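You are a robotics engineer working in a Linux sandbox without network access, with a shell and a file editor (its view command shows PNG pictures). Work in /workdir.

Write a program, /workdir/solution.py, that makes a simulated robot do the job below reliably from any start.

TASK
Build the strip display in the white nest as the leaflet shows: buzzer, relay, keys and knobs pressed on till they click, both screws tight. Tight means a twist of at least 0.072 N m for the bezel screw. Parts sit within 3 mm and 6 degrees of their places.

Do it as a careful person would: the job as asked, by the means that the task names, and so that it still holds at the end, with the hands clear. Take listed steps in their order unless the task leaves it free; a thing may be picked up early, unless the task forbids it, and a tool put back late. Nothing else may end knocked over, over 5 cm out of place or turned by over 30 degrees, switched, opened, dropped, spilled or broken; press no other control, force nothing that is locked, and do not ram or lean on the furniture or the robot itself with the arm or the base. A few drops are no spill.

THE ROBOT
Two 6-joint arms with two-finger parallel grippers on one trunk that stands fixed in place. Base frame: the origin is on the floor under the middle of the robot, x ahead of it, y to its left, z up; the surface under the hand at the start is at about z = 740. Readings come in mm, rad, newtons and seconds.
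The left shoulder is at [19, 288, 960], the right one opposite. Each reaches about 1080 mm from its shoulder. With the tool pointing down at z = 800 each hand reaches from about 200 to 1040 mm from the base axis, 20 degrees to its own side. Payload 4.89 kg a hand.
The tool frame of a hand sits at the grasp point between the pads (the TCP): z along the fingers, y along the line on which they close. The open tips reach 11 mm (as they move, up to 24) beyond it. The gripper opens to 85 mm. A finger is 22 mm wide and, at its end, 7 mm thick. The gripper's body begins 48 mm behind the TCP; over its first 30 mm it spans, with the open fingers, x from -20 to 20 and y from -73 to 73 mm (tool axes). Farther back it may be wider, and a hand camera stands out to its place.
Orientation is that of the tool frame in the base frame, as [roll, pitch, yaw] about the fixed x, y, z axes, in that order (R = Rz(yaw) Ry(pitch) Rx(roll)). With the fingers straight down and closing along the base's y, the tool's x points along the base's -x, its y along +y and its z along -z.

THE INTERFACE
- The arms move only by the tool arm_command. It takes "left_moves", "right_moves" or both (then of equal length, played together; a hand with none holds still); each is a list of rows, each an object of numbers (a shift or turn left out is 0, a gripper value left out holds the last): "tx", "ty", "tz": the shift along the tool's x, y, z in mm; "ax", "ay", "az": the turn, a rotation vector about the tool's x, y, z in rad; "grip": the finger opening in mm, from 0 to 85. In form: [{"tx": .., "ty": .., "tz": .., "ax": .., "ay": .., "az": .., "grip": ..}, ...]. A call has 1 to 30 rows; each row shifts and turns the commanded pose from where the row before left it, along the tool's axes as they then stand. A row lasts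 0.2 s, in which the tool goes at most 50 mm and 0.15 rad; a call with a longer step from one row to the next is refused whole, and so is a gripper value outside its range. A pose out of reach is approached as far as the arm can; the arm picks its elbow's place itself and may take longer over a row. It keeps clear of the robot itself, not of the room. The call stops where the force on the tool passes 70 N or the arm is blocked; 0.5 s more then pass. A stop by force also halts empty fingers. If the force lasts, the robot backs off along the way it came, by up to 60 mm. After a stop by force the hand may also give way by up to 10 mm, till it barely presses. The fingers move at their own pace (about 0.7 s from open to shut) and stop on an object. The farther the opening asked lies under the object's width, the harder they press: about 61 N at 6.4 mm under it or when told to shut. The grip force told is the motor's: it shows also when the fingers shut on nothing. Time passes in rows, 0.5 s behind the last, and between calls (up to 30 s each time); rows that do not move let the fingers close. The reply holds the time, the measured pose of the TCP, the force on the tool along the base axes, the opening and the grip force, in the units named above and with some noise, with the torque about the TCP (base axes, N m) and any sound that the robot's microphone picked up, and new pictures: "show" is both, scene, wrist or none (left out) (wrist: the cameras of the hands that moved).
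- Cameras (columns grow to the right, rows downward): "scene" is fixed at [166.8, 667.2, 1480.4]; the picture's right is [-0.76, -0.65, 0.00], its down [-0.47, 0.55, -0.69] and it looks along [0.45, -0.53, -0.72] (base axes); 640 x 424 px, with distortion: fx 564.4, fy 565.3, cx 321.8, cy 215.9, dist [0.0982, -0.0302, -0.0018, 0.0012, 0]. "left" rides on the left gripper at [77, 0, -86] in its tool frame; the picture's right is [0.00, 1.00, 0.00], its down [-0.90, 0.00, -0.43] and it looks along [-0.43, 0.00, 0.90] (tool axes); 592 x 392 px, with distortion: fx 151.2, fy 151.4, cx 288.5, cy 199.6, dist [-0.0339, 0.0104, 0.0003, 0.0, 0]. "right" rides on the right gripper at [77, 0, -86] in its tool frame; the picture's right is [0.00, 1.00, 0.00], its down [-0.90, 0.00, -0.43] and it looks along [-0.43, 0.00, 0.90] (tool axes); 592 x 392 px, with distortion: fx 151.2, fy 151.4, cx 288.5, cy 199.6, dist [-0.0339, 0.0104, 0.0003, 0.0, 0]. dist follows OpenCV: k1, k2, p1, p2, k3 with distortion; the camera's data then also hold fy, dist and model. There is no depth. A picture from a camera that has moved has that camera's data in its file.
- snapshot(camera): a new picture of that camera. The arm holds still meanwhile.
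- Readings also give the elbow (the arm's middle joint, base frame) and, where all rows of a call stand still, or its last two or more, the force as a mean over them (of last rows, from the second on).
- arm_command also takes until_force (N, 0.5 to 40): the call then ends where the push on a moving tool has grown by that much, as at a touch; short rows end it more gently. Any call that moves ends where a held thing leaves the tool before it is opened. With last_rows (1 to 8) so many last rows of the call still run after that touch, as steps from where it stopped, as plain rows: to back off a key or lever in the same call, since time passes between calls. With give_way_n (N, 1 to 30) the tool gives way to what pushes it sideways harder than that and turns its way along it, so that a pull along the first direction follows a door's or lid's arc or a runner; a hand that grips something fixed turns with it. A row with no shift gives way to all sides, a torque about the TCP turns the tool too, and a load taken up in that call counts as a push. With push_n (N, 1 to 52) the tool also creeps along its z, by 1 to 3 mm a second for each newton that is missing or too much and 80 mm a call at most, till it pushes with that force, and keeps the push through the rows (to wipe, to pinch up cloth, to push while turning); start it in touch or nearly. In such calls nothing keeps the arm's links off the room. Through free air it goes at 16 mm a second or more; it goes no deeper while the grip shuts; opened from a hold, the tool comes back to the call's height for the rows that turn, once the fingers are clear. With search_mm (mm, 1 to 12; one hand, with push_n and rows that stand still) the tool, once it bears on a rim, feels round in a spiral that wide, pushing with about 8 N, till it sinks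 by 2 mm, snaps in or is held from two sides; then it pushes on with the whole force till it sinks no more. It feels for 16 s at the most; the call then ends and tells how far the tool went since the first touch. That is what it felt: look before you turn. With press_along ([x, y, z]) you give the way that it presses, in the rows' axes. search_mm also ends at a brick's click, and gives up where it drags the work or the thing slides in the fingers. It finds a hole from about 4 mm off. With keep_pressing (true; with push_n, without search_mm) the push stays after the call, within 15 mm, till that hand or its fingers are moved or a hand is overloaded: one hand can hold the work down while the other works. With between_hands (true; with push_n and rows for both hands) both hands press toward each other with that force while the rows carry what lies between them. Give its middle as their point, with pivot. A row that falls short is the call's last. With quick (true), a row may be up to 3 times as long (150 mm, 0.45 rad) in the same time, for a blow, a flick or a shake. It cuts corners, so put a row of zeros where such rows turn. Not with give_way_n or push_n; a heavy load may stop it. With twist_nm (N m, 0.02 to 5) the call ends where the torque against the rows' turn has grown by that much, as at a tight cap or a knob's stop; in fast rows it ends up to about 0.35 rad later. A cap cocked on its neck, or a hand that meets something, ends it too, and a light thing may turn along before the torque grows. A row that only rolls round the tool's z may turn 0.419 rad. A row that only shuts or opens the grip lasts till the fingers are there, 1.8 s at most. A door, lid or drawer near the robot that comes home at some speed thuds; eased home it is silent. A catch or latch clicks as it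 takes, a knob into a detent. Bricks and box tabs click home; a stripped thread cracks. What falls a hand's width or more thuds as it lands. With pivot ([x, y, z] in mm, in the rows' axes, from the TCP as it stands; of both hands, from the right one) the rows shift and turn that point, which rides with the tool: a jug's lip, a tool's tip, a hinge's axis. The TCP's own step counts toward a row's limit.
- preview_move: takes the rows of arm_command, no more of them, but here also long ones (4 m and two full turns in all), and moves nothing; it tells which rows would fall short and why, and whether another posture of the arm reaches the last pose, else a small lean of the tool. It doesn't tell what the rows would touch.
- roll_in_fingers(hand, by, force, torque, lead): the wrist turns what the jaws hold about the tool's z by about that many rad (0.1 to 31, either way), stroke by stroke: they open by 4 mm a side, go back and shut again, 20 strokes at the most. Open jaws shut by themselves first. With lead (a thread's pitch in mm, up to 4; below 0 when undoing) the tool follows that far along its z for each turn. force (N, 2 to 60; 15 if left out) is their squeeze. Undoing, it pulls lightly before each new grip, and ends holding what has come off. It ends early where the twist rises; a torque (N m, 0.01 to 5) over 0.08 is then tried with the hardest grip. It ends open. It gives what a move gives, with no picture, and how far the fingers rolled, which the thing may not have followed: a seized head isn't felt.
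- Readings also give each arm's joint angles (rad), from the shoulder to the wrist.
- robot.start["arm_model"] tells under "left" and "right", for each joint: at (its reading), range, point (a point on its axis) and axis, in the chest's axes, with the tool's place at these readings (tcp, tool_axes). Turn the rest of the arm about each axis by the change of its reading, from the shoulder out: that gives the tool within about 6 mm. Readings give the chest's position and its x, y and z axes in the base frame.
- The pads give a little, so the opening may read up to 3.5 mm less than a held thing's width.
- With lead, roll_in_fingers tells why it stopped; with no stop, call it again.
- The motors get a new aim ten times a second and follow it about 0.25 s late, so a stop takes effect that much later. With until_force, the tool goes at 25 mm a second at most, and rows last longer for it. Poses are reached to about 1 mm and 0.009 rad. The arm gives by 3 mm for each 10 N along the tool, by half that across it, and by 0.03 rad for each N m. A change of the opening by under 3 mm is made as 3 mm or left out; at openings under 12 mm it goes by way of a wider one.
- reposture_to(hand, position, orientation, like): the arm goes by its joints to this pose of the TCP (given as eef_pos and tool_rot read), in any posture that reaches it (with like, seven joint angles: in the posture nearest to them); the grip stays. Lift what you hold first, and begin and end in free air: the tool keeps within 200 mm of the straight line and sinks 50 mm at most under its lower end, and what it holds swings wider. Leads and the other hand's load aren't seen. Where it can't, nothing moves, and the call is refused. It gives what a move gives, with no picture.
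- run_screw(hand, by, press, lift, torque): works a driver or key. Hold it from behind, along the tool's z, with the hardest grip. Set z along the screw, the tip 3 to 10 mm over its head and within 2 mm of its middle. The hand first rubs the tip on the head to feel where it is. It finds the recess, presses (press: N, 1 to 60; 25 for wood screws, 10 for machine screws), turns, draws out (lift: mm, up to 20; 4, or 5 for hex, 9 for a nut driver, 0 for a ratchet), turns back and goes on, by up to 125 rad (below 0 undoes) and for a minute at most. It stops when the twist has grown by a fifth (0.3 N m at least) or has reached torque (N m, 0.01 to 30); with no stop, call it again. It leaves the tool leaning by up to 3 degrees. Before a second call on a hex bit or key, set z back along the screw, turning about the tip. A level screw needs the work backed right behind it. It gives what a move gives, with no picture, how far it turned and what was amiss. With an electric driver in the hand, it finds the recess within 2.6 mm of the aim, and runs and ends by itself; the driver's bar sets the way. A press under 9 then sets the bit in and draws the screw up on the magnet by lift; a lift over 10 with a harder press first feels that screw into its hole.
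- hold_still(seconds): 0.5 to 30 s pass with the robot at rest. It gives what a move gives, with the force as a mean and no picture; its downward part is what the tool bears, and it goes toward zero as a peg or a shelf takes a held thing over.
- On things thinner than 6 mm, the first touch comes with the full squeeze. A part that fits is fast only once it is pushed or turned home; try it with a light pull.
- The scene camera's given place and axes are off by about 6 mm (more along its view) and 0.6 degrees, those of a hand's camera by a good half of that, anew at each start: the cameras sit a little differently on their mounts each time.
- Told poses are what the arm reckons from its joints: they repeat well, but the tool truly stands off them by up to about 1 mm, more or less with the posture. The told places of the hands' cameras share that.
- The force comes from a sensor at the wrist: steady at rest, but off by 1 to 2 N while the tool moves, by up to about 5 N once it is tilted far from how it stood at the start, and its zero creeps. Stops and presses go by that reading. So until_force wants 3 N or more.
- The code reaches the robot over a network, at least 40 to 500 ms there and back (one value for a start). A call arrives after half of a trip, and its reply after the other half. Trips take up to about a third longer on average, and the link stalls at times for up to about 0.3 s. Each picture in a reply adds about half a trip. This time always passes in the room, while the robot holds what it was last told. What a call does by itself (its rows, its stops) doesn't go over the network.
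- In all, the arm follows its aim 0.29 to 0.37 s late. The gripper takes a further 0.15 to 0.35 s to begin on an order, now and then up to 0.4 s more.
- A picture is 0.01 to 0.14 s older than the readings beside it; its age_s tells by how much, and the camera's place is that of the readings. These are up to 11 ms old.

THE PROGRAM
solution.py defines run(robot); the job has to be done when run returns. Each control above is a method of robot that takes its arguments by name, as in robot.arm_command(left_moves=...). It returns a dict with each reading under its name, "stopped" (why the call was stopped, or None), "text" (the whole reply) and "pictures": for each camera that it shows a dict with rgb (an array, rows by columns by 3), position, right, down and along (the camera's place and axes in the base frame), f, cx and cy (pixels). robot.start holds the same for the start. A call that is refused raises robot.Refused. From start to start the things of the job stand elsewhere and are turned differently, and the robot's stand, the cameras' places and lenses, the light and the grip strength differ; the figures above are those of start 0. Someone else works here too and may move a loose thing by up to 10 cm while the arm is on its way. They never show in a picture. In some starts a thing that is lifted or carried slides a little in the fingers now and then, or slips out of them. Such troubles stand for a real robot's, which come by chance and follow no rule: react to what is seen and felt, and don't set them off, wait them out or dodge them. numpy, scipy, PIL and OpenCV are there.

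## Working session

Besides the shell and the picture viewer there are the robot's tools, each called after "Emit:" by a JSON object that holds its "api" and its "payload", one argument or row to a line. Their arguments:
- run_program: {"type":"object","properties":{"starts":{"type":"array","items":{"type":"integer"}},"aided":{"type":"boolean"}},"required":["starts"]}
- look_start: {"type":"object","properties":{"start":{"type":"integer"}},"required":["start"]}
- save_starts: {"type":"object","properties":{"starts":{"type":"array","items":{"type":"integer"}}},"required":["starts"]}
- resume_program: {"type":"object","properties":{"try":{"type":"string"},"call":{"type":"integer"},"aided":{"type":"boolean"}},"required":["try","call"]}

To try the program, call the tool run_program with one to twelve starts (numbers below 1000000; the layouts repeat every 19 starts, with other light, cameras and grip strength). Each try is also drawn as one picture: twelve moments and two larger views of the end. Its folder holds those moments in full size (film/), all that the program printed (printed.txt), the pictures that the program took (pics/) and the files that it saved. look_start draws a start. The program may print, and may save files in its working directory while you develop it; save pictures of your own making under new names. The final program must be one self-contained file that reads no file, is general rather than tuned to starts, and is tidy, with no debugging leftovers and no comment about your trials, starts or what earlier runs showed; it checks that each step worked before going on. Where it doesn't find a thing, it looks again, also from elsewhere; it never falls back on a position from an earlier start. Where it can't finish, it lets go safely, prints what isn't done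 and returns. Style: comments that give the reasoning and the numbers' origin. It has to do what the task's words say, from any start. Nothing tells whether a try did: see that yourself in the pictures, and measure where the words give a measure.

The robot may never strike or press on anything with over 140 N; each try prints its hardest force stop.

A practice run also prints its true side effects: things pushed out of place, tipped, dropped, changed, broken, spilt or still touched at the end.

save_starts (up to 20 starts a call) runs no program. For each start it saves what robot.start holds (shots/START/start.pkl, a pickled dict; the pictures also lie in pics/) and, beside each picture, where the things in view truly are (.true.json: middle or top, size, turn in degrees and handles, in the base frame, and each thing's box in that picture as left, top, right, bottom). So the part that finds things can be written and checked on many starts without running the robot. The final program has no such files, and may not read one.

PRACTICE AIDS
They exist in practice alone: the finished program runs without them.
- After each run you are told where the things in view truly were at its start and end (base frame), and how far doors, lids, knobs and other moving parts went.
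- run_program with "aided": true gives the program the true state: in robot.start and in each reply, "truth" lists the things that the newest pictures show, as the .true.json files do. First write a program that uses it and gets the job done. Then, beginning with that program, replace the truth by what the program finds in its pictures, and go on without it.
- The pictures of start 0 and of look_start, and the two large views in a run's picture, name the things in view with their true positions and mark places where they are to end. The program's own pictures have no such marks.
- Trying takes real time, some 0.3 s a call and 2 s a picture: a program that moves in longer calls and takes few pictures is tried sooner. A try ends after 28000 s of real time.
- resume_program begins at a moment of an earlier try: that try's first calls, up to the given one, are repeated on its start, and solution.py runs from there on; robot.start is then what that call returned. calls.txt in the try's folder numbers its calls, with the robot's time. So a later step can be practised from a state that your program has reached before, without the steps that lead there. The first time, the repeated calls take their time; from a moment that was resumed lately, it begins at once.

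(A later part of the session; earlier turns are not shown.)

```bash
cd /workdir; cat dev/s0_head.py dev/s1_vision.py dev/s2_parts.py
```

```text
"""Builds the strip display in the white nest, in the leaflet's order.

The hand cameras find every thing on the blue table, by its colour against the table's and then by laying
its edges on the pictures. Each move is checked against a model of the room. Each part is looked at twice
before it is gripped, and checked by depth, sound and picture once it is put on. Units: mm, rad, N."""

import math
from dataclasses import dataclass
from functools import cache, cached_property

import cv2
import numpy as np
from scipy import ndimage, optimize
from scipy.spatial.transform import Rotation

PI = math.pi


class Trouble(Exception):
    """A step didn't work as planned; it may be tried again."""


class Stuck(Exception):
    """A step can't be done."""


# ----------------------------------------------------------------------------------------------
# Rigid motions (4 x 4)
# ----------------------------------------------------------------------------------------------

def frame(shift=(0, 0, 0), turn=(0, 0, 0)):
    """The motion with that shift and that rotation vector."""
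    T = np.eye(4)
    T[:3, :3] = cv2.Rodrigues(np.array(turn, float))[0]
    T[:3, 3] = shift
    return T


def at(x=0.0, y=0.0, z=0.0, yaw=0.0):
    return frame((x, y, z), (0, 0, yaw))


def pitched(angle):
    return frame(turn=(0, angle, 0))


def inv(T):
    out = np.eye(4)
    out[:3, :3] = T[:3, :3].T
    out[:3, 3] = -T[:3, :3].T @ T[:3, 3]
    return out


def apply(T, points):
    return np.asarray(points, float) @ T[:3, :3].T + T[:3, 3]


def shifted(T, shift):
    """T moved along the base axes."""
    out = T.copy()
    out[:3, 3] += shift
    return out


def raised(T, height):
    return shifted(T, (0, 0, height))


def rotvec(T):
    return Rotation.from_matrix(T[:3, :3]).as_rotvec()


def heading(v):
    return math.atan2(v[1], v[0])


def wrap(angle, period=2 * PI):
    return (angle + period / 2) % period - period / 2


def size(v):
    return np.linalg.norm(v, axis=-1)


def unit(v):
    v = np.asarray(v, float)
    return v / np.maximum(size(v), 1e-9)[..., None]


def grid(middle, half, step, z):
    """Points on a level plane: x grows with the row, y with the column."""
    half = np.broadcast_to(half, 2)
    xs, ys = (middle[i] + np.arange(-half[i], half[i] + step / 2, step) for i in (0, 1))
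    return np.stack(np.broadcast_arrays(xs[:, None], ys[None], float(z)), -1)


# ----------------------------------------------------------------------------------------------
# Pictures
# ----------------------------------------------------------------------------------------------

class View:
    """A hand camera's picture, with its lens. Its pose (axes: right, down, along) follows the calibration."""

    def __init__(self, picture, arm, told, gap):
        self.rgb = np.ascontiguousarray(picture["rgb"][..., :3]).astype(np.float32)
        self.focal = np.array([picture["f"], picture.get("fy", picture["f"])], float)
        self.centre = np.array([picture["cx"], picture["cy"]]) - 0.5     # told from the picture's corner, not the first pixel
        self.dist = np.array(picture.get("dist", np.zeros(5)), float)
        self.arm, self.told, self.hand = arm, told, hand_shape(gap)

    @property
    def tool(self):
        return shifted(self.told, -self.arm.offset)

    @property
    def pose(self):
        return self.tool @ self.arm.mount

    @property
    def eye(self):
        return self.pose[:3, 3]

    def pixels(self, q):
        """Pixels of points given in the camera's axes."""
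        z = np.maximum(q[..., 2], 1e-3)
        x, y = np.clip(q[..., 0] / z, -4, 4), np.clip(q[..., 1] / z, -4, 4)
        k1, k2, p1, p2, k3 = self.dist
        r2 = x * x + y * y
        k = 1 + r2 * (k1 + r2 * (k2 + r2 * k3))
        bent = np.stack([x * k + 2 * p1 * x * y + p2 * (r2 + 2 * x * x),
                         y * k + p1 * (r2 + 2 * y * y) + 2 * p2 * x * y], -1)
        return bent * self.focal + self.centre

    def project(self, points):
        return self.pixels(apply(inv(self.pose), points))

    def inside(self, uv, margin):
        h, w = self.rgb.shape[:2]
        return np.all((uv >= margin) & (uv <= (w - 1 - margin, h - 1 - margin)), axis=-1)

    def shows(self, points, covers=(), grow=2.0):
        """Which of a list of points are in the picture, and hidden neither by the hand nor by these things."""
        seen, back = self.inside(self.project(points), 2), inv(self.tool)
        seen[seen] = ~self.hand.hides(apply(back, points[seen]), apply(back, self.eye), grow)
        seen[seen] = in_sight(points[seen], self.eye, covers, grow)
        return seen

    def on_level(self, points, z):
        """Where the lines of sight through these points meet the level z."""
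        return self.eye + (points - self.eye) * (self.eye[2] - z) / (self.eye[2] - points[..., 2:])

    def slant(self, points):
        """The tangent of the angle between the line of sight and the plumb line."""
        return size((points - self.eye)[..., :2]) / np.maximum(self.eye[2] - points[..., 2], 1e-3)

    @cached_property
    def tint(self):
        """Each pixel's lightness, warmth (red over blue) and greenness, as logarithms against the table's.

        Light and colour cast multiply the colours, so they drop out. The table is known as the coolest
        large surface under the camera; its colour is then followed across the picture."""
        c = np.log(cv2.GaussianBlur(self.rgb, (0, 0), 0.5) + 6)
        tint = np.stack([c.mean(2), c[..., 0] - c[..., 2], c[..., 1] - (c[..., 0] + c[..., 2]) / 2], -1)
        small = cv2.resize(tint, None, fx=0.25, fy=0.25, interpolation=cv2.INTER_AREA)
        below = grid(self.eye + (80, 0, 0), (220, 280), 10, TABLE).reshape(-1, 3)
        found = sample(small, self.project(below[self.shows(below)]) / 4)
        found = found[found[:, 0] >= np.percentile(found[:, 0], 25)]
        table = np.median(found[found[:, 1] <= np.percentile(found[:, 1], 35)], 0)
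        bare = ((size(small[..., 1:] - table[1:]) < 0.08) & (abs(small[..., 0] - table[0]) < 0.5)).astype(np.float32)
        local = ((cv2.GaussianBlur(small * bare[..., None], (0, 0), 4) + 0.02 * table)
                 / (cv2.GaussianBlur(bare, (0, 0), 4)[..., None] + 0.02))
        return (tint - cv2.resize(local, tint.shape[1::-1])).astype(np.float32)

    def tint_at(self, points):
        return sample(self.tint, self.project(points))


def in_sight(points, eye, things, grow=2.0):
    """Which of a list of points none of these things hides from the eye."""
    seen = np.ones(len(points), bool)
    for thing in things:
        back = inv(thing.pose)
        seen[seen] = ~thing.shape.hides(apply(back, points[seen]), apply(back, eye), grow)
    return seen


def sample(image, uv, smooth=cv2.INTER_LINEAR):
    """The image at an array of pixels."""
    flat = np.asarray(uv, np.float32).reshape(-1, 2)
    rows = np.pad(flat, ((0, 256 - len(flat) % 256), (0, 0))).reshape(-1, 256, 2)
    out = cv2.remap(image, rows, None, smooth, borderMode=cv2.BORDER_REPLICATE)
    return out.reshape(-1, 3)[:len(flat)].reshape(uv.shape[:-1] + (3,))


def plan_view(views, points, covers=()):
    """The tints at a grid of points, mostly from the camera that stood most nearly above; and which were seen."""
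    total, weight = np.zeros(points.shape), np.zeros(points.shape[:-1])
    for view in views:
        slant = view.slant(points)
        seen = slant < 1.5
        # Where a known thing lies anywhere along the line of sight, the pixel tells nothing new.
        seen[seen] = view.shows(view.on_level(points[seen], TABLE), covers)
        w = np.exp(-6 * slant[seen])
        total[seen] += w[:, None] * view.tint_at(points[seen])
        weight[seen] += w
    return (total / np.maximum(weight, 1e-12)[..., None]).astype(np.float32), weight > 0


# ----------------------------------------------------------------------------------------------
# Shapes, and fitting their edges to pictures
# ----------------------------------------------------------------------------------------------

class Shape:
    """A part as boxes and upright cylinders, with the edges that show on it."""

    def __init__(self, step=3.0):
        self.step = step
        self.points, self.tangents, self.signs = np.zeros((0, 3)), np.zeros((0, 3)), np.zeros(0)
        self.boxes, self.cylinders, self.outlines = [], [], []

    def _add(self, points, tangents, sign):
        self.points = np.vstack([self.points, points])
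        self.tangents = np.vstack([self.tangents, tangents])
        self.signs = np.r_[self.signs, np.full(len(points), sign)]
        return self

    def line(self, a, b, sign=0):
        """sign: 0 for any step in colour, 1 for a thin bright line."""
        a, b = np.array(a, float), np.array(b, float)
        n = max(1, round(size(b - a) / self.step - 0.4))
        return self._add(a + np.outer((np.arange(n) + 1) / (n + 1), b - a), np.tile(unit(b - a), (n, 1)), sign)

    def rect(self, x, y, z, length, width, sign=0):
        corners = [(x + i * length / 2, y + j * width / 2, z) for i, j in ((-1, -1), (1, -1), (1, 1), (-1, 1))]
        for i in range(4):
            self.line(corners[i], corners[(i + 1) % 4], sign)
        return self

    def circle(self, x, y, z, radius):
        n = 4 * max(2, round(PI / 2 * radius / self.step))
        a = np.arange(n) * 2 * PI / n
        return self._add(np.c_[x + radius * np.cos(a), y + radius * np.sin(a), np.full(n, z)],
                         np.c_[-np.sin(a), np.cos(a), np.zeros(n)], 0)

    def box(self, x, y, z0, z1, length, width, edges="top"):
        self.boxes.append([x - length / 2, y - width / 2, z0, x + length / 2, y + width / 2, z1])
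        if "top" in edges:
            self.rect(x, y, z1, length, width)
        if "foot" in edges:
            self.rect(x, y, z0, length, width)
        if "side" in edges:
            for i in (-1, 1):
                for j in (-1, 1):
                    corner = (x + i * length / 2, y + j * width / 2)
                    self.line((*corner, z0), (*corner, z1))
        return self

    def cylinder(self, x, y, z0, z1, radius, edges="top"):
        self.cylinders.append([x, y, z0, z1, radius])
        if "top" in edges:
            self.circle(x, y, z1, radius)
        if "foot" in edges:
            self.circle(x, y, z0, radius)
        if "side" in edges:
            self.outlines.append((x, y, z0, z1, radius))
        return self

    def edges(self, eye):
        """Points, tangents and kinds of the edges, with the cylinders' outlines as seen from eye."""
        extra = Shape(self.step)
        for x, y, z0, z1, radius in self.outlines:
            far = math.hypot(eye[0] - x, eye[1] - y)
            if far > 3 * radius:
                for side in (-1, 1):
                    a = heading((eye[0] - x, eye[1] - y)) + side * math.acos(radius / far)
                    foot = (x + radius * math.cos(a), y + radius * math.sin(a))
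                    extra.line((*foot, z0), (*foot, z1))
        return (np.vstack([self.points, extra.points]), np.vstack([self.tangents, extra.tangents]),
                np.r_[self.signs, extra.signs])

    @cached_property
    def bounds(self):
        """The lowest and the highest corner of the box round it all."""
        corners = [c for b in self.boxes for c in (b[:3], b[3:])]
        corners += [c for x, y, z0, z1, r in self.cylinders for c in ((x - r, y - r, z0), (x + r, y + r, z1))]
        return np.min(corners, 0), np.max(corners, 0)

    def hides(self, points, eye, grow=-0.03):
        """Which points (all in the shape's axes) lie behind its solids, these grown by so many mm."""
        d = eye - points
        d = np.where(np.abs(d) < 1e-6, 1e-6, d)

        def through(low, high):
            t0, t1 = (low - grow - points) / d, (high + grow - points) / d
            return np.maximum(np.minimum(t0, t1).max(1), 0) < np.minimum(np.maximum(t0, t1).min(1), 1)

        near = through(*self.bounds)
        points, d = points[near], d[near]
        hidden = np.zeros(len(points), bool)
        if not len(points):
            return near
        for box in np.array(self.boxes):
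            hidden |= through(box[:3], box[3:])
        flat = (d[:, :2] ** 2).sum(1)
        for x, y, z0, z1, radius in self.cylinders:
            o = points[:, :2] - (x, y)
            mid = -(o * d[:, :2]).sum(1) / flat
            half = np.sqrt(np.maximum(mid ** 2 - ((o ** 2).sum(1) - (radius + grow) ** 2) / flat, 0))
            t0, t1 = (z0 - grow - points[:, 2]) / d[:, 2], (z1 + grow - points[:, 2]) / d[:, 2]
            hidden |= (np.maximum(np.maximum(mid - half, np.minimum(t0, t1)), 0)
                       < np.minimum(np.minimum(mid + half, np.maximum(t0, t1)), 1))
        near[near] = hidden
        return near

    def distance(self, points):
        """How far each point (in the shape's axes) is from its solids; 0 inside."""
        least = np.full(len(points), np.inf)
        for box in np.array(self.boxes):
            least = np.minimum(least, box_distance(points, box[:3], box[3:]))
        for x, y, z0, z1, radius in self.cylinders:
            out = np.maximum(size(points[:, :2] - (x, y)) - radius, 0)
            least = np.minimum(least, np.hypot(out, points[:, 2] - np.clip(points[:, 2], z0, z1)))
        return least


def box_distance(points, low, high):
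    return size(points - np.clip(points, low, high))


def seen_edges(view, shape, to_camera, covers):
    """The shape's edge points that the picture shows. covers: (shape, its pose in the camera's axes)."""
    eye = inv(to_camera)[:3, 3]
    points, tangents, signs = shape.edges(eye)
    q = apply(to_camera, points)
    uv = view.pixels(q)
    along = view.pixels(apply(to_camera, points + 0.1 * tangents)) - uv
    keep = (q[:, 2] > 10) & view.inside(uv, 6) & ~shape.hides(points, eye)
    keep &= size(along) > 0.03 * view.focal[0] / np.maximum(q[:, 2], 10)
    for cover, pose in covers:
        back = inv(pose)
        keep &= ~cover.hides(apply(back, q), back[:3, 3], 1.2)
    along = unit(along)
    return np.flatnonzero(keep), points[keep], uv[keep], np.c_[-along[keep, 1], along[keep, 0]], signs[keep]


def find_edges(view, uv, normals, signs, reach):
    """How far along each normal, within reach pixels, the edge lies, and how strong it is."""
    if not len(uv):
        return np.zeros(0), np.zeros(0)
    s = np.arange(-reach - 3, reach + 3.01, 0.25)
    across = uv[:, None] + s[None, :, None] * normals[:, None]
    along = np.c_[normals[:, 1], -normals[:, 0]][:, None]
    profile = sum(sample(view.rgb, across + k * along, cv2.INTER_CUBIC) for k in (-0.8, 0, 0.8)) / 3
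    slope = 4 * ndimage.gaussian_filter1d(profile, 2.0, axis=1, order=1)
    ridge = -16 * ndimage.gaussian_filter1d(profile.mean(2), 3.2, axis=1, order=2)
    strength = np.where(signs[:, None] == 1, 2 * ridge, np.sqrt((slope ** 2).mean(2)))
    peak = np.zeros_like(strength, bool)
    peak[:, 1:-1] = (strength[:, 1:-1] >= strength[:, :-2]) & (strength[:, 1:-1] > strength[:, 2:])
    # Of several edges in reach, a strong and near one is taken.
    score = np.where(peak & (np.abs(s) <= reach), np.sqrt(np.maximum(strength, 0)) * np.exp(-(s / reach) ** 2), 0)
    best, rows = np.clip(score.argmax(1), 1, len(s) - 2), np.arange(len(uv))
    left, top, right = (strength[rows, best + k] for k in (-1, 0, 1))
    offset = s[best] + 0.125 * (left - right) / np.minimum(left - 2 * top + right, -1e-6)
    found = score[rows, best] > 0
    return np.where(found, offset, 0), np.where(found, top, 0)


@dataclass
class Fit:
    values: np.ndarray
    spread: np.ndarray      # of each value, from the scatter of the edges
    share: float            # of the edge points in view, those found within a pixel
    count: int              # edge points in view


def fit(scene, sigma, reaches=(6, 4, 2.5, 1.5, 1.5)):
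    """Finds the values (start: zeros, expected size: sigma) that lay the shapes' edges on the pictures'.

    scene(values) lists (view, shape, the shape's pose in the camera's axes, covers)."""
    sigma = np.array(sigma, float)
    x = np.zeros(len(sigma))
    info, share, count = np.diag(sigma ** -2.0), 0.0, 0
    for reach in reaches:
        marks, strengths = [], []
        for view, shape, pose, covers in scene(x):
            _, points, uv, normals, signs = seen_edges(view, shape, pose, covers)
            offset, strength = find_edges(view, uv, normals, signs, reach)
            marks.append((points, normals, uv + offset[:, None] * normals))
            strengths.append(strength)
        strength = np.concatenate(strengths)
        count = len(strength)
        if count < 4:
            return Fit(x, sigma, 0.0, count)

        def misses(values):
            return np.concatenate([((view.pixels(apply(pose, points)) - goal) * normals).sum(1)
                                   for (view, _, pose, _), (points, normals, goal) in zip(scene(values), marks)])

        r = misses(x)
        J = np.array([(misses(x + 1e-4 * np.eye(len(x))[i]) - r) / 1e-4 for i in range(len(x))]).T
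        # The grain makes slopes of about 2 grey levels a pixel; an edge is placed to about 0.4 pixel.
        trust = np.clip((strength - 2) / 6, 0, 1) / 0.4 ** 2
        step = np.zeros(len(x))
        for scale in (reach, reach / 2, reach / 3, reach / 4, reach / 4):
            w = trust / (1 + ((r + J @ step) / scale) ** 2)
            info = J.T @ (J * w[:, None]) + np.diag(sigma ** -2.0)
            step = -np.linalg.solve(info, J.T @ (w * r) + x / sigma ** 2)
        x = x + step
        share = float(np.mean((np.abs(r + J @ step) < 1) & (strength > 3)))
    return Fit(x, np.sqrt(np.diag(np.linalg.inv(info))), share, count)



# ----------------------------------------------------------------------------------------------
# The things. Sizes and tints are measured on the things themselves. Each has its origin under its
# middle, z up and x along the strip, away from the orange tab.
# ----------------------------------------------------------------------------------------------

TABLE = 740.0
NEST_TOP = 12.0
PINS = [(-70.0, -15.0), (-70.0, 15.0), (32.0, -15.0), (32.0, 15.0)]
SWITCHES = {"red key": (50.0, 12.0), "blue key": (50.0, -12.0), "white key": (67.0, 0.0)}
BUZZER_PEG, RELAY_PEG, SCREEN_X = -52.0, -27.5, -19.0
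SHAFT_X, SCREW_X = 92.0, 112.0
DRIVER_X, DRIVER_TIP = 42.0, 5.0        # the drivers stand this far from their block's middle, this high
LEAFLET_LEAN = 0.54


def nest_shape():
    s = Shape().box(0, 0, 0, NEST_TOP, 299, 95).rect(-128.5, 0, NEST_TOP, 12, 22)
    for j in (-1, 1):
        for i in (-1, 1):
            s.box(i * 86.7, j * 32.7, NEST_TOP, 17, 62.6, 13.3, "")
        s.box(-129, j * 18.2, NEST_TOP, 17, 13, 13.8, "")
    return s.box(129, 0, NEST_TOP, 17, 13, 50, "")


def housing_shape():
    s = Shape(2.0).rect(0, 0, 13.6, 239.6, 48.2, sign=1).box(-127.5, 0, 0, 8.3, 11, 18)
    s.box(0, 0, 0, 2, 241, 50, "")
    for i in (-1, 1):
        s.box(0, i * 24.1, 0, 13.5, 241.6, 2, "").box(i * 119.8, 0, 0, 13.5, 2, 50.2, "")
        s.cylinder(i * SCREW_X, 0, 2, 30.8, 5.35).circle(i * SCREW_X, 0, 30.8, 2.1)
    for x, y in PINS:
        s.cylinder(x, y, 2, 28, 2, "")
    for x in (-97, -35, 60, 97):        # the ribs under the board
        s.line((x, -17, 9), (x, 17, 9), sign=1)
    return s


def board_shape():
    s = Shape(2.0).box(0, 0, 0, 2, 208, 42.7).box(2.9, 0, 2, 12.1, 22.2, 16.2)
    s.cylinder(BUZZER_PEG, 0, 2, 7.5, 2.3).box(RELAY_PEG, 0, 2, 6, 10.3, 6.1)
    for x, y in SWITCHES.values():
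        s.box(x, y, 2, 5.4, 8.6, 8.6)
    for i in (-1, 1):
        s.box(i * SHAFT_X, 0, 2, 8.1, 12.2, 12.2).cylinder(i * SHAFT_X, 0, 8.1, 34, 2.8, "")
    for x, y in PINS:
        s.circle(x, y, 2, 2.35)
    return s


def screen_shape():
    s = Shape(2.0).box(0, 0, 0, 7.5, 114, 43).rect(0, 0, 8, 92, 37.6)
    for x, y in PINS:
        s.circle(x - SCREEN_X, y, 7.5, 2.5)
    return s


def bezel_shape():
    s = Shape(2.0).box(0, 0, 0, 25, 248.3, 57.8).rect(SCREEN_X, 0, 25, 88, 33.7)
    for x, y in SWITCHES.values():
        s.circle(x, y, 25, 6.5)
    for i in (-1, 1):
        s.circle(i * SHAFT_X, 0, 25, 4.2).circle(i * SCREW_X, 0, 25, 2.66)
    return s


def block_shape():
    """The tool block, with the hand driver that stays in it."""
    return Shape(4.0).box(0, 0, 0, 70, 190, 70, "top side").cylinder(DRIVER_X, 0, 70, 197, 16, "")


def driver_shape():
    """The electric driver, from its tip up. Its body is rounded; the black panels and the cross on top are sharp."""
    s = Shape(2.0).box(0, 0, 114, 221, 42, 42, "").cylinder(0, 0, 78, 114, 15, "").cylinder(0, 0, 0, 78, 3, "")
    for i in (-1, 1):
        s.line((i * 2, 0, 221.6), (i * 7, 0, 221.6), sign=1).line((0, i * 2, 221.6), (0, i * 7, 221.6), sign=1)
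        for z in (118, 128.4, 191.7):
            s.line((i * 21.3, -13.1, z), (i * 21.3, 13.1, z))
        for y in (-13.1, 13.1):
            s.line((i * 21.3, y, 128.4), (i * 21.3, y, 191.7))
    return s


def leaflet_shape():
    """The leaflet's stand, as steps under the leaning face. The origin is on its front edge."""
    s = Shape(6.0)
    back, top = 265 * math.tan(LEAFLET_LEAN), 265
    s.line((0, -209, 0), (0, 209, 0)).line((0, -209, 0), (back, -209, top)).line((0, 209, 0), (back, 209, top))
    for k in range(12):
        s.box(back * (k + 1) / 12 + 100, 0, 0, top * (k + 1) / 12, 200, 418, "")
    return s


def round_shape(radius, height, edges="top foot side"):
    return Shape(1.0).cylinder(0, 0, 0, height, radius, edges)


SHAPES = {
    "nest": nest_shape(), "housing": housing_shape(), "board": board_shape(), "screen": screen_shape(),
    "bezel": bezel_shape(), "block": block_shape(), "driver": driver_shape(), "leaflet": leaflet_shape(),
    "holder": Shape(2.0).box(0, 0, 0, 13, 90, 40),
    "buzzer": round_shape(7, 10), "spacer": round_shape(6, 11).circle(0, 0, 11, 2.5),
    "relay": Shape(1.0).box(0, 0, 0, 10, 17, 13, "top foot side"), "knob": round_shape(11.3, 15, "").circle(0, 0, 15, 10.5),
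    "screw": round_shape(2, 16, "side").cylinder(0, 0, 16, 20, 4.5, "top foot"),
    **{key: round_shape(5.5, 24) for key in SWITCHES}, "lump": round_shape(9, 15),
}

# How a thing lies on its side: its pose over the spot under its middle, with its top toward x. A screw rests on
# head and tip, so its axis rises by 9 degrees; its spot is under the head.
LYING = {
    "screw": at(z=4.7) @ pitched(math.radians(81)) @ at(z=-18),
    **{kind: at(z=SHAPES[kind].bounds[1][0]) @ pitched(PI / 2) @ at(z=-SHAPES[kind].bounds[1][2] / 2)
       for kind in (*SWITCHES, "spacer", "buzzer", "knob", "relay")},
}

# Lightness, warmth and greenness against the blue table; anything grey is 0.27 warmer than that.
WHITE, GREY, BLACK = (0.25, 0.27, -0.03), (-0.08, 0.28, -0.04), (-0.8, 0.26, -0.04)
GREEN, ORANGE, YELLOW = (-0.62, 0.08, 0.36), (-0.3, 0.9, -0.1), (-0.1, 1.15, 0.28)
RED, BLUE = (-0.52, 0.95, -0.39), (-0.44, -0.57, -0.14)


def tip_length(gap):
    """How far the finger tips reach beyond the TCP at that opening; they swing on an arc."""
    return float(np.interp(gap, (0, 12, 20, 40, 60, 85), (23.6, 24, 23.7, 22, 18.2, 10.5)))


def hand_shape(gap):
    """What the hand hides from its own camera, in the tool's axes: pads, links, knuckles and palm."""
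    tip, s = tip_length(gap), Shape()
    for j in (-1, 1):
        s.box(0, j * (gap / 2 + 3.5), tip - 38, tip, 21, 7, "").box(0, j * (gap / 2 + 9), tip - 45, tip - 25, 15, 8, "")
        s.box(0, j * (gap / 2 + 7), tip - 55, tip - 38, 38, 14, "").box(0, j * (gap / 2 + 20), tip - 62, tip - 41, 27, 20, "")
        s.box(0, j * (gap / 10 + 38), -80, tip - 57, 38, gap / 5 + 36, "")
    return s.box(0, 0, -100, -56, 50, 70, "")


class Thing:
    """A thing of a known kind, at its pose in the base frame."""

    def __init__(self, kind, pose, seen_from=0.0):
        self.kind, self.pose, self.shape = kind, pose, SHAPES[kind]
        self.seen_from = seen_from      # how far away the camera was that placed it

    @property
    def upright(self):
        return self.pose[2, 2] > 0.7

    @property
    def middle(self):
        return apply(self.pose, np.mean(self.shape.bounds, 0))

    @property
    def radius(self):
        return size(self.shape.bounds[1] - self.shape.bounds[0]) / 2

    def distance(self, points):
        return self.shape.distance(apply(inv(self.pose), points))


def align(things, views, covers, sigma, reaches=(4, 2.5, 1.5, 1.5), axes=None):
    """Moves the things together so that their edges lie on the pictures'. Gives the motion and the fit.

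    sigma: the expected shift and turn, along these axes (the base's if none) at the first thing's middle."""
    pivot = np.eye(4) if axes is None else axes.copy()
    pivot[:3, 3] = things[0].middle
    near = [c for c in covers if c not in things
            and size(c.middle - pivot[:3, 3]) < c.radius + things[0].radius + 100]
    cameras = [inv(view.pose) for view in views]
    fixed = [[(view.hand, inv(view.arm.mount))] + [(c.shape, camera @ c.pose) for c in near]
             for view, camera in zip(views, cameras)]

    def motion(values):
        return pivot @ frame(values[:3], values[3:]) @ inv(pivot)

    def scene(values):
        out, moved = [], motion(values)
        for view, camera, hiding in zip(views, cameras, fixed):
            placed = [(thing.shape, camera @ moved @ thing.pose) for thing in things]
            out += [(view, *placed[i], hiding + placed[:i] + placed[i + 1:]) for i in range(len(placed))]
        return out

    found = fit(scene, np.maximum(sigma, 1e-4), reaches)
    return motion(found.values), found


def on_plane(shift, turn):
    """The sigma of a thing that slides and turns on a level surface."""
    return shift, shift, 0.3, 0, 0, turn
```

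```bash
cd /workdir; cat dev/s3_find.py dev/s4_arm.py
```

```text
# ----------------------------------------------------------------------------------------------
# Finding things in pictures
# ----------------------------------------------------------------------------------------------

# The large things, in the order in which they are sought: the height, length and width of the face that
# shows from above, and its tint (the screen's glass mirrors the lamps, so it has none).
LARGE = {
    "nest": (12, 299, 95, WHITE), "block": (70, 190, 70, None), "leaflet": (0, 30, 418, WHITE),
    "bezel": (25, 248, 58, BLACK), "board": (2, 208, 43, GREEN), "housing": (10, 242, 50, GREY),
    "holder": (13, 90, 40, WHITE), "screen": (8, 114, 43, None),
}

# Coloured spots that tell one end of a thing from the other.
MARKS = {
    "nest": [((-128.5, 0, 12), ORANGE)], "housing": [((-127.5, 0, 8), ORANGE)],
    "board": [((50, 12, 5), RED), ((50, -12, 5), BLUE)],
    "block": [((-DRIVER_X, 0, z), RED) for z in (125, 170, 220)] + [((DRIVER_X, 0, z), YELLOW) for z in (125, 180)],
}


def bareness(tint):
    """1 on the bare table, also in a shadow, and 0 on anything else."""
    return np.exp(-(size(tint[..., 1:]) / 0.14) ** 2 - (np.minimum(tint[..., 0] + 0.3, 0) / 0.3) ** 2)


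def likeness(tint, colour):
    return np.exp(-size((tint - colour) / (0.45, 0.25, 0.2)) ** 2)


def shows_colour(tint, colour):
    """1 where the tint has that strong hue, however light or dark; 0 on grey and on other hues."""
    hue, wanted = (tint - GREY)[..., 1:], unit(np.subtract(colour, GREY)[1:])
    return np.clip(hue @ wanted / 0.35 - 0.2, 0, 1) * np.clip((unit(hue) @ wanted - 0.85) / 0.1, 0, 1) * (bareness(tint) < 0.3)


def find_table(views):
    """The table's outline, as half planes (nx, ny, d): nx x + ny y < d on the table."""
    points = grid((620, 0), (450, 700), 3, TABLE)
    tint, seen = plan_view(views, points)
    labels, count = ndimage.label(ndimage.binary_opening(seen & (bareness(tint) > 0.45), iterations=4))
    if not count:
        raise Trouble("the table isn't seen")
    bare = points[labels == np.bincount(labels[labels > 0]).argmax()][:, :2]
    corners = cv2.approxPolyDP(cv2.convexHull(bare.astype(np.float32)), 5, True)[:, 0]
    normals = unit(np.roll(corners, -1, 0) - corners) @ np.array([[0, -1], [1, 0]])
    return np.c_[normals, (normals * corners).sum(1)]


def inward(outline, points):
    """How far inside the table's outline these points lie."""
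    return (outline[:, 2] - np.asarray(points)[..., :2] @ outline[:, :2].T).min(-1)


def best_places(layers, cells, period):
    """The best few (score, row, column, yaw) for a pattern. layers: maps that are to be high, each with the
    function that says where, given points in the pattern's axes. cells: the maps' grid round the origin."""
    best, best_yaw = np.zeros(layers[0][0].shape, np.float32), np.zeros(layers[0][0].shape)
    for yaw in np.arange(0, period, 0.07):
        score, turned = 1, apply(at(yaw=-yaw), cells)[..., :2]
        for values, where in layers:
            mask = where(turned).astype(np.float32)
            score = score * cv2.filter2D(values.astype(np.float32), -1, mask / mask.sum(), borderType=cv2.BORDER_CONSTANT)
        best_yaw[score > best] = yaw
        best = np.maximum(best, score)
    peaks = np.argwhere((best == ndimage.maximum_filter(best, 15)) & (best > max(0.06, 0.6 * best.max())))
    return sorted(((best[i, j], i, j, best_yaw[i, j]) for i, j in peaks), reverse=True)[:3]


def marks_match(thing, views):
    """How well the thing's coloured spots show where they should, from 0 to 1."""
    spots = [(apply(thing.pose, [point]), colour) for point, colour in MARKS.get(thing.kind, ())]
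    found = [shows_colour(view.tint_at(p)[0], colour) for view in views for p, colour in spots if view.shows(p)[0]]
    return np.mean(found) if found else 0.0


def find_large(kind, views, known, outline, middle=(620, 0), half=(420, 680)):
    """The large thing of that kind, standing on the table in that area; None if it isn't there."""
    height, length, width, colour = LARGE[kind]
    points = grid(middle, half, 4, TABLE + height)
    tint, seen = plan_view(views, points, known)
    bare, depth = bareness(tint), inward(outline, points)
    filled = (1 - bare) * (1 if colour is None else 0.3 + 0.7 * likeness(tint, colour))

    def outside(p):     # of the leaflet, only the foot of the face counts
        return (np.abs(p - (length / 2 if kind == "leaflet" else 0, 0)) - (length / 2, width / 2)).max(-1)

    def ring(p):
        return (np.abs(outside(p) - 9) < 5) & (p[..., 0] < (length if kind == "leaflet" else np.inf))

    layers = [(np.where(depth < -10, 0, np.where(seen, filled, 0.2)), lambda p: outside(p) < -1),
              (np.where(seen & (depth > 0), bare, 0.7), ring)]
    if kind == "block":
        # Only where a driver stands does its colour show at every height.
        levels = [plan_view(views, grid(middle, half, 4, TABLE + z))[0] for z in (125, 155, 185)]
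        red, yellow = (np.mean([shows_colour(level, c) for level in levels], 0) for c in (RED, YELLOW))
        layers[1:] = [(red, lambda p: size(p + (DRIVER_X, 0)) < 20), (yellow, lambda p: size(p - (DRIVER_X, 0)) < 15)]
    cells = grid((0, 0), 4 * (math.hypot(length, width) // 8 + 6), 4, 0)
    best, best_score = None, 0.9
    for match, i, j, yaw in best_places(layers, cells, 2 * PI if kind in ("leaflet", "block") else PI):
        near = sorted(views, key=lambda view: size(view.eye[:2] - points[i, j, :2]))[:3]
        for turn in (0, PI) if kind in ("nest", "bezel", "board", "housing") else (0,):
            thing = Thing(kind, at(*points[i, j, :2], TABLE, yaw + turn))
            motion, found = align([thing], near, known, on_plane(6, 0.06), (5, 3, 2, 1.5))
            thing.pose = motion @ thing.pose
            thing.pose[2, 3] = TABLE
            score = match + found.share + 0.5 * marks_match(thing, near)
            if score > best_score and found.count > 30:
                best, best_score = thing, score
    return best


@dataclass
class Spot:
    """A patch on the table that isn't the table's colour."""
    place: np.ndarray
    yaw: float
    length: float
    width: float
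    tint: np.ndarray
    cut: float          # the share of its rim that borders on something hidden

    @property
    def kind(self):
        """What small part it looks like, if any. The limits lie half way between the parts' tints and sizes."""
        light, warm, green = self.tint
        if self.length > 38 or (green > 0.15 and warm < 0.55):
            return None
        if warm < -0.25:
            return "blue key"
        if green < -0.18 and warm > 0.3:
            return "red key"
        if warm > 0.42 - 0.3 * min(light, 0):
            return "relay" if green > 0.12 * warm else "spacer"
        if self.width > max(16.5, 0.82 * self.length):
            return "knob"
        if light < -0.55 and self.width > max(6, 0.45 * self.length):
            return "buzzer"
        if light > -0.2 and warm > 0.19 and self.width > 9.5:
            return "white key"
        return "screw" if warm > 0.05 and self.length < 28 else None

    @property
    def strange(self):
        """Too large for a small part, and no shadow."""
        return self.length > 38 and self.width > 14 and size(self.tint[1:]) > 0.15


def find_spots(view, known, outline):
    """The patches that a picture shows beside the known things, strongest colour first."""
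    height = view.eye[2] - TABLE
    step = height / 170                                     # about a pixel
    points = grid(view.eye, 1.2 * height, step, TABLE + 5)  # half way up a small part
    tint, seen = plan_view([view], points)
    seen[seen] = view.shows(view.on_level(points[seen], TABLE), known, 1 + 1.5 * step)
    smooth = cv2.GaussianBlur(tint, (0, 0), 0.8)
    # A thing differs from the table in hue (1 for a grey one), or is darker than any shadow.
    strength = np.maximum(size(smooth[..., 1:]) / GREY[1], -2 * smooth[..., 0] - 0.9)
    bare = ndimage.binary_opening(seen & (strength < 0.3) & (inward(outline, points) > -10), iterations=2)
    if bare.sum() < 100:
        return []
    # The table is convex, so the hull of its bare part leaves out the floor beyond its edge.
    hull = cv2.fillConvexPoly(np.zeros(bare.shape, np.uint8), cv2.convexHull(cv2.findNonZero(bare.astype(np.uint8))), 1)
    free = seen & ndimage.binary_erosion(hull, iterations=1)
    border = ~ndimage.binary_erosion(seen)
    peaks = free & (strength == ndimage.maximum_filter(np.where(free, strength, 0), 5)) & (strength > 0.22)
    hue, spots = unit(smooth[..., 1:]), []

    def spread_from(seed, where):
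        labels, _ = ndimage.label(free & where)
        return ndimage.binary_fill_holes(labels == labels[seed])

    for seed in sorted(map(tuple, np.argwhere(peaks)), key=lambda seed: -strength[seed]):
        if not free[seed]:
            continue
        patch = spread_from(seed, strength > 0.5 * min(strength[seed], 0.9))
        if size(smooth[seed][1:]) > 0.45:
            # A coloured thing ends where its own hue does. A mere dot of colour is the black buzzer's brass.
            coloured = spread_from(seed, (hue @ hue[seed] > 0.85) & (strength > 0.5 * strength[seed]))
            if coloured.sum() * step ** 2 > 60 or np.median(smooth[patch, 0]) > -0.6:
                patch = coloured
        area, inner = patch.sum() * step ** 2, ndimage.distance_transform_edt(patch)
        free &= ~ndimage.binary_dilation(patch, iterations=4)       # colours bleed by a few pixels
        if area > 20 and inner.max() > 1.2:
            xy = points[patch][:, :2]
            spread, axes = np.linalg.eigh(np.cov(xy.T))
            spots.append(Spot(xy.mean(0), heading(axes[:, 1]), math.sqrt(12 * spread[1]), (2 * inner.max() - 1) * step,
                              np.median(tint[inner > 0.3 * inner.max()], 0), border[inner == 1].mean()))
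    return spots


def place_screw(view, spot, covers, outline):
    """A lying screw's pose near that spot, and how well it fits (0 to 1).

    Its bright steel has no steady edges, so its outline is laid on how much of the table's blue is covered."""
    points = grid(spot, 22, 0.5, TABLE + 3.8).reshape(-1, 3)
    points = points[view.shows(view.on_level(points, TABLE), covers, 1.5) & (inward(outline, points) > 2)]
    tint, xy = view.tint_at(points), points[:, :2]
    blue = np.exp(tint[:, 0]) * (1 - tint[:, 1] / GREY[1])
    covered = np.clip((0.65 - blue) / 0.4, 0, 1)        # a shadow takes a third of the blue at most
    near = covered * (size(xy - spot[:2]) < 14)
    if near.sum() < 20:
        return at(*spot[:2], TABLE) @ LYING["screw"], 0.0

    def outline_of(values):
        along, across = apply(inv(at(*values[:2], 0, values[2])), points)[:, :2].T
        head, shank = np.maximum(abs(along) - 2.2, abs(across) - 4.4), np.maximum(abs(along + 9) - 9, abs(across) - 2)
        return np.clip(0.5 - np.minimum(head, shank) / 1.2, 0, 1)

    def misfit(values):
        return ((outline_of(values) - covered) ** 2).sum()

    middle = near @ xy / near.sum()
    first = min((np.r_[middle + far * np.array([math.cos(yaw), math.sin(yaw)]), yaw]
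                 for yaw in np.arange(0, 2 * PI, 0.2) for far in (2, 5)), key=misfit)
    best = optimize.minimize(misfit, first, method="Nelder-Mead", options={
        "initial_simplex": first + np.vstack([np.zeros(3), np.diag([1, 1, 0.1])]), "xatol": 0.01, "fatol": 0.1}).x
    model, close = outline_of(best), size(xy - best[:2] + 7 * np.array([math.cos(best[2]), math.sin(best[2])])) < 15
    overlap = np.minimum(model, covered)[close].sum() / np.maximum(model, covered)[close].sum()
    return at(*best[:2], TABLE, best[2]) @ LYING["screw"], overlap


def place_again(thing, view, covers, outline):
    """Lays a thing that rests on the table on a new picture. Gives its pose and how well it fits (0 to 1)."""
    covers = [cover for cover in covers if cover is not thing]
    if thing.kind == "screw":
        return place_screw(view, thing.middle, covers, outline)
    motion, found = align([thing], [view], covers, on_plane(2, 0.1 if thing.radius < 20 else 0.03))
    pose = motion @ thing.pose
    pose[2, 3] = thing.pose[2, 3]
    return pose, found.share * min(1, found.count / 20)


def postures(kind, place, yaw):
    """The ways in which a small part may rest with its middle there, the likelier ones first."""
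    yaws = yaw + np.arange(0, PI, PI / 6)
    upright = [at(*place[:2], TABLE, a) for a in (yaws if kind == "relay" else [0])]
    lying = [at(*place[:2], TABLE, a) @ LYING[kind] for a in ([yaw] if kind in (*SWITCHES, "screw") else yaws)]
    return lying if kind == "screw" else lying + upright if kind in SWITCHES else upright + lying


# ----------------------------------------------------------------------------------------------
# An arm: its joints, its moves, its camera
# ----------------------------------------------------------------------------------------------

# Fingers straight down, closing along y, the camera on the side of -x.
DOWN = pitched(PI)

# The hand camera in the tool's axes as the robot's description gives it; calibration refines it.
TOLD_MOUNT = np.array([[0, -0.9024, -0.431, 76.8], [1, 0, 0, 0], [0, -0.431, 0.9024, -86.3], [0, 0, 0, 1]])
LINK_RADIUS = 66.0      # the arm's links are 58 mm thick at most; the rest is margin


def box_points(low, high, step):
    """Points all over a box's faces."""
    axes = [np.linspace(a, b, 2 + int((b - a) / step - 0.01)) for a, b in zip(low, high)]
    points = np.stack(np.meshgrid(*axes), -1).reshape(-1, 3)
    return points[((points == low) | (points == high)).any(1)]


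@cache
def hand_balls(gap):
    """The hand as points and balls (x, y, z, radius) in the tool's axes: fingers, body, camera, flange."""
    points = np.vstack([box_points(box[:3], box[3:], 7 if box[5] > -20 else 14) for box in hand_shape(gap).boxes])
    balls = [(0, 0, -100, 44), (0, 0, -135, 44), (0, 0, -180, 55), (82, 0, -97, 32), (45, 0, -115, 25)]
    return np.vstack([np.c_[points, np.zeros(len(points))], balls])


def row_between(a, b):
    step = inv(a) @ b
    return dict(zip(("tx", "ty", "tz", "ax", "ay", "az"), map(float, np.r_[step[:3, 3], rotvec(step)])))


def poses_between(a, b, step=45.0, turn=0.14, extra_roll=0.0):
    """Poses on the straight way from a to b. The tool leans over by the shortest way and rolls about its
    own z; extra_roll (a full turn) sends the roll round the other way."""
    z = (inv(a) @ b)[:3, 2]
    lean = unit(np.cross((0, 0, 1), z)) * math.acos(np.clip(z[2], -1, 1))
    roll = rotvec(inv(a @ frame(turn=lean)) @ b)[2] + extra_roll
    shift = b[:3, 3] - a[:3, 3]
    n = max(1, math.ceil(max(size(shift) / step, math.hypot(size(lean), roll) / turn)))
    return [shifted(a @ frame(turn=lean * k / n) @ at(yaw=roll * k / n), shift * k / n) for k in range(1, n + 1)]


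class Arm:
    """All poses here are in a frame that both arms share: the told ones less this arm's offset."""

    def __init__(self, robot, side):
        self.robot, self.side = robot, side
        self.mount, self.offset = TOLD_MOUNT.copy(), np.zeros(3)
        self.load = self.hold = None        # the thing in the fingers, and its pose in the tool's axes
        self.sign = 1 if side == "left" else -1
        self.home = at(330, 700 * self.sign, 1100) @ DOWN       # well out of the other arm's way
        self.mishaps = 0                    # moves that ended short, in the present step
        model = robot.start["arm_model"][side]
        points, pitch, along = np.array(model["point"]), unit(model["axis"][1]), unit(model["tool_axes"][2])
        self.shoulder = points[0] + robot.start["chest position"]
        self.upper, self.fore = size(np.cross(points[3] - points[1], pitch)), size(points[4] - points[3])
        self.wrist = (points[4] - points[5]) @ pitch, size(np.cross(points[5] - model["tcp"], along))
        self.hand_length = (model["tcp"] - points[5]) @ along
        self.aside = (points[5] - points[0]) @ pitch
        self.take(robot.start)
        self.aim = self.pose        # the commanded pose, from which the next row starts

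    def posture(self, poses):
        """For an array of tool poses, with the elbow up: whether each is reached with ease, points along the
        links, and the last joint's angle."""
        along = poses[:, :3, 2]
        centre = poses[:, :3, 3] - self.hand_length * along
        x, y = (centre - self.shoulder)[:, :2].T
        swing = np.arctan2(y, x) - np.arcsin(np.clip(self.aside / np.hypot(x, y), -1, 1))
        out, pitch = np.c_[np.cos(swing), np.sin(swing), 0 * x], np.c_[-np.sin(swing), np.cos(swing), 0 * x]
        tilt = np.cross(along, pitch)
        second = centre - self.wrist[1] * unit(tilt)
        first = second + self.wrist[0] * pitch
        far, high = ((first - self.shoulder) * out).sum(1), first[:, 2] - self.shoulder[2]
        cosine = (far ** 2 + high ** 2 - self.upper ** 2 - self.fore ** 2) / (2 * self.upper * self.fore)
        bend = np.arccos(np.clip(cosine, -1, 1))
        rise = np.arctan2(high, far) - np.arctan2(self.upper * np.sin(bend), self.fore + self.upper * np.cos(bend))
        fore = out * np.cos(rise)[:, None] + np.outer(np.sin(rise), (0, 0, 1))
        links = [centre, second, (first + second) / 2] + [first - k * self.fore * fore for k in np.linspace(0, 1, 8)]
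        roll = np.arctan2((np.cross(tilt, poses[:, :3, 0]) * along).sum(1), -(tilt * poses[:, :3, 0]).sum(1))
        # Clear of the stretched and the folded elbow, the straight wrist and the last joint's stops (3.05).
        easy = (bend > 0.25) & (bend < 2.7) & (far > 100) & (size(tilt) > 0.35) & (abs(roll) < 2.95)
        # The other arm's shoulder and its home are in the way, too.
        easy &= (size((centre - self.shoulder * (1, -1, 1))[:, :2]) > 320) & (self.sign * centre[:, 1] > -420)
        return easy, np.stack(links, 1), roll

    @property
    def pose(self):
        return shifted(self.told, -self.offset)

    def take(self, reply):
        """Keeps what a reply reads for this arm."""
        self.reply, self.gap = reply, reply[self.side + "_finger_gap"]
        self.force, self.moment = (np.array(reply[self.side + name]) for name in ("_wrist_force", "_moment"))
        self.told = frame(reply[self.side + "_eef_pos"],
                          Rotation.from_euler("xyz", reply[self.side + "_tool_rot"]).as_rotvec())
        picture = reply["pictures"].get(self.side)
        if picture is not None:
            # The picture tells its axes with a digit more than the tool's angles have.
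            axes = np.array([picture["right"], picture["down"], picture["along"]], float).T
            self.told[:3, :3] = Rotation.from_matrix(axes @ TOLD_MOUNT[:3, :3].T).as_matrix()
            self.view = View(picture, self, self.told, self.gap)
        if self.load:
            self.load.pose = self.pose @ self.hold

    def follow(self, poses, grip=None, grip_row=0, look=False, **options):
        """Sends the tool through these poses, a row each. Gives whether a touch ended that early."""
        poses = list(poses) + ([poses[-1]] if look else [])     # a picture is up to 0.14 s old: rest a row
        while poses:
            now, poses = poses[:30], poses[30:]
            rows = [row_between(a, b) for a, b in zip([self.aim] + now, now)]
            if grip is not None and 0 <= grip_row < len(rows):
                rows[grip_row]["grip"] = float(np.clip(grip, 0, 85))
            grip_row -= len(rows)
            show = {"show": "wrist"} if look and not poses else {}
            far = size(now[-1][:3, 3] - self.pose[:3, 3]) > 15
            self.take(self.robot.arm_command(**{self.side + "_moves": rows}, **options, **show))
            self.aim, stop = now[-1].copy(), self.reply["stopped"]
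            miss, turn = self.pose[:3, 3] - self.aim[:3, 3], rotvec(self.pose @ inv(self.aim))
            if stop or "push_n" in options or (not options and (size(miss) > 12 or size(turn) > 0.05)):
                self.resume()
                if stop and "left the tool" in stop:
                    raise Trouble("a part has left the fingers")
                if not options:
                    self.mishaps += 1
                    raise Trouble(stop or "the arm fell short of its aim")
                return bool(stop)
            if far and not options:
                # The arm stands within a step of its aim, on either side: lean the book-keeping toward it.
                self.aim[:3, 3] += (0.25 if size(miss) < 2 else 1) * miss
                self.aim[:3, :3] = (frame(turn=0.25 * turn) @ self.aim)[:3, :3]
        return False

    def resume(self):
        """After the robot has chosen its own end pose, the next row starts from there."""
        if size(rotvec(self.pose @ inv(self.aim))) > 0.012:
            self.aim = self.pose
        self.aim[:3, 3] = self.pose[:3, 3]

    def move(self, goal, step=45.0, **options):
        return self.follow(poses_between(self.aim, goal, step), **options)

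    def rise(self, height, step=45.0, **options):
        return self.move(raised(self.aim, height), step, **options)

    def feel_down(self, depth, force=6.0):
        """Goes down at 6 mm a second, by that much or till it touches. Gives whether it did."""
        before = self.force[2]
        # The sensor's noise sets a stop off below 5 N. A touch in the last rows comes too late to stop them.
        return self.rise(-depth, 1.2, until_force=force) or self.force[2] - before > 3

    def rest(self, rows=1, **options):
        return self.follow([self.aim] * rows, **options)

    def push(self, force, rows=5, **options):
        """Pushes down with that force, and lets up again. Gives whether something snapped.

        Under a load the arm gives outward, by a fifth of what it gives upward; a push that leans toward the
        shoulder by as much comes out straight."""
        way = unit((self.shoulder - self.aim[:3, 3]) * (1, 1, 0)) * (0 if options else 0.18) - (0, 0, 1)
        self.rest(rows, push_n=force, press_along=[float(v) for v in way @ self.aim[:3, :3]], **options)
        snapped = any(word in str(self.reply.get("heard", "")) for word in ("snap", "click"))
        log("   push", force, snapped, self.force, round(self.pose[2, 3], 1), (self.reply["stopped"] or "")[30:90])
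        if not self.reply["stopped"]:
            self.rise(6, 1.5, until_force=5)        # a stop by force sets the aim where the tool is
        return snapped
```

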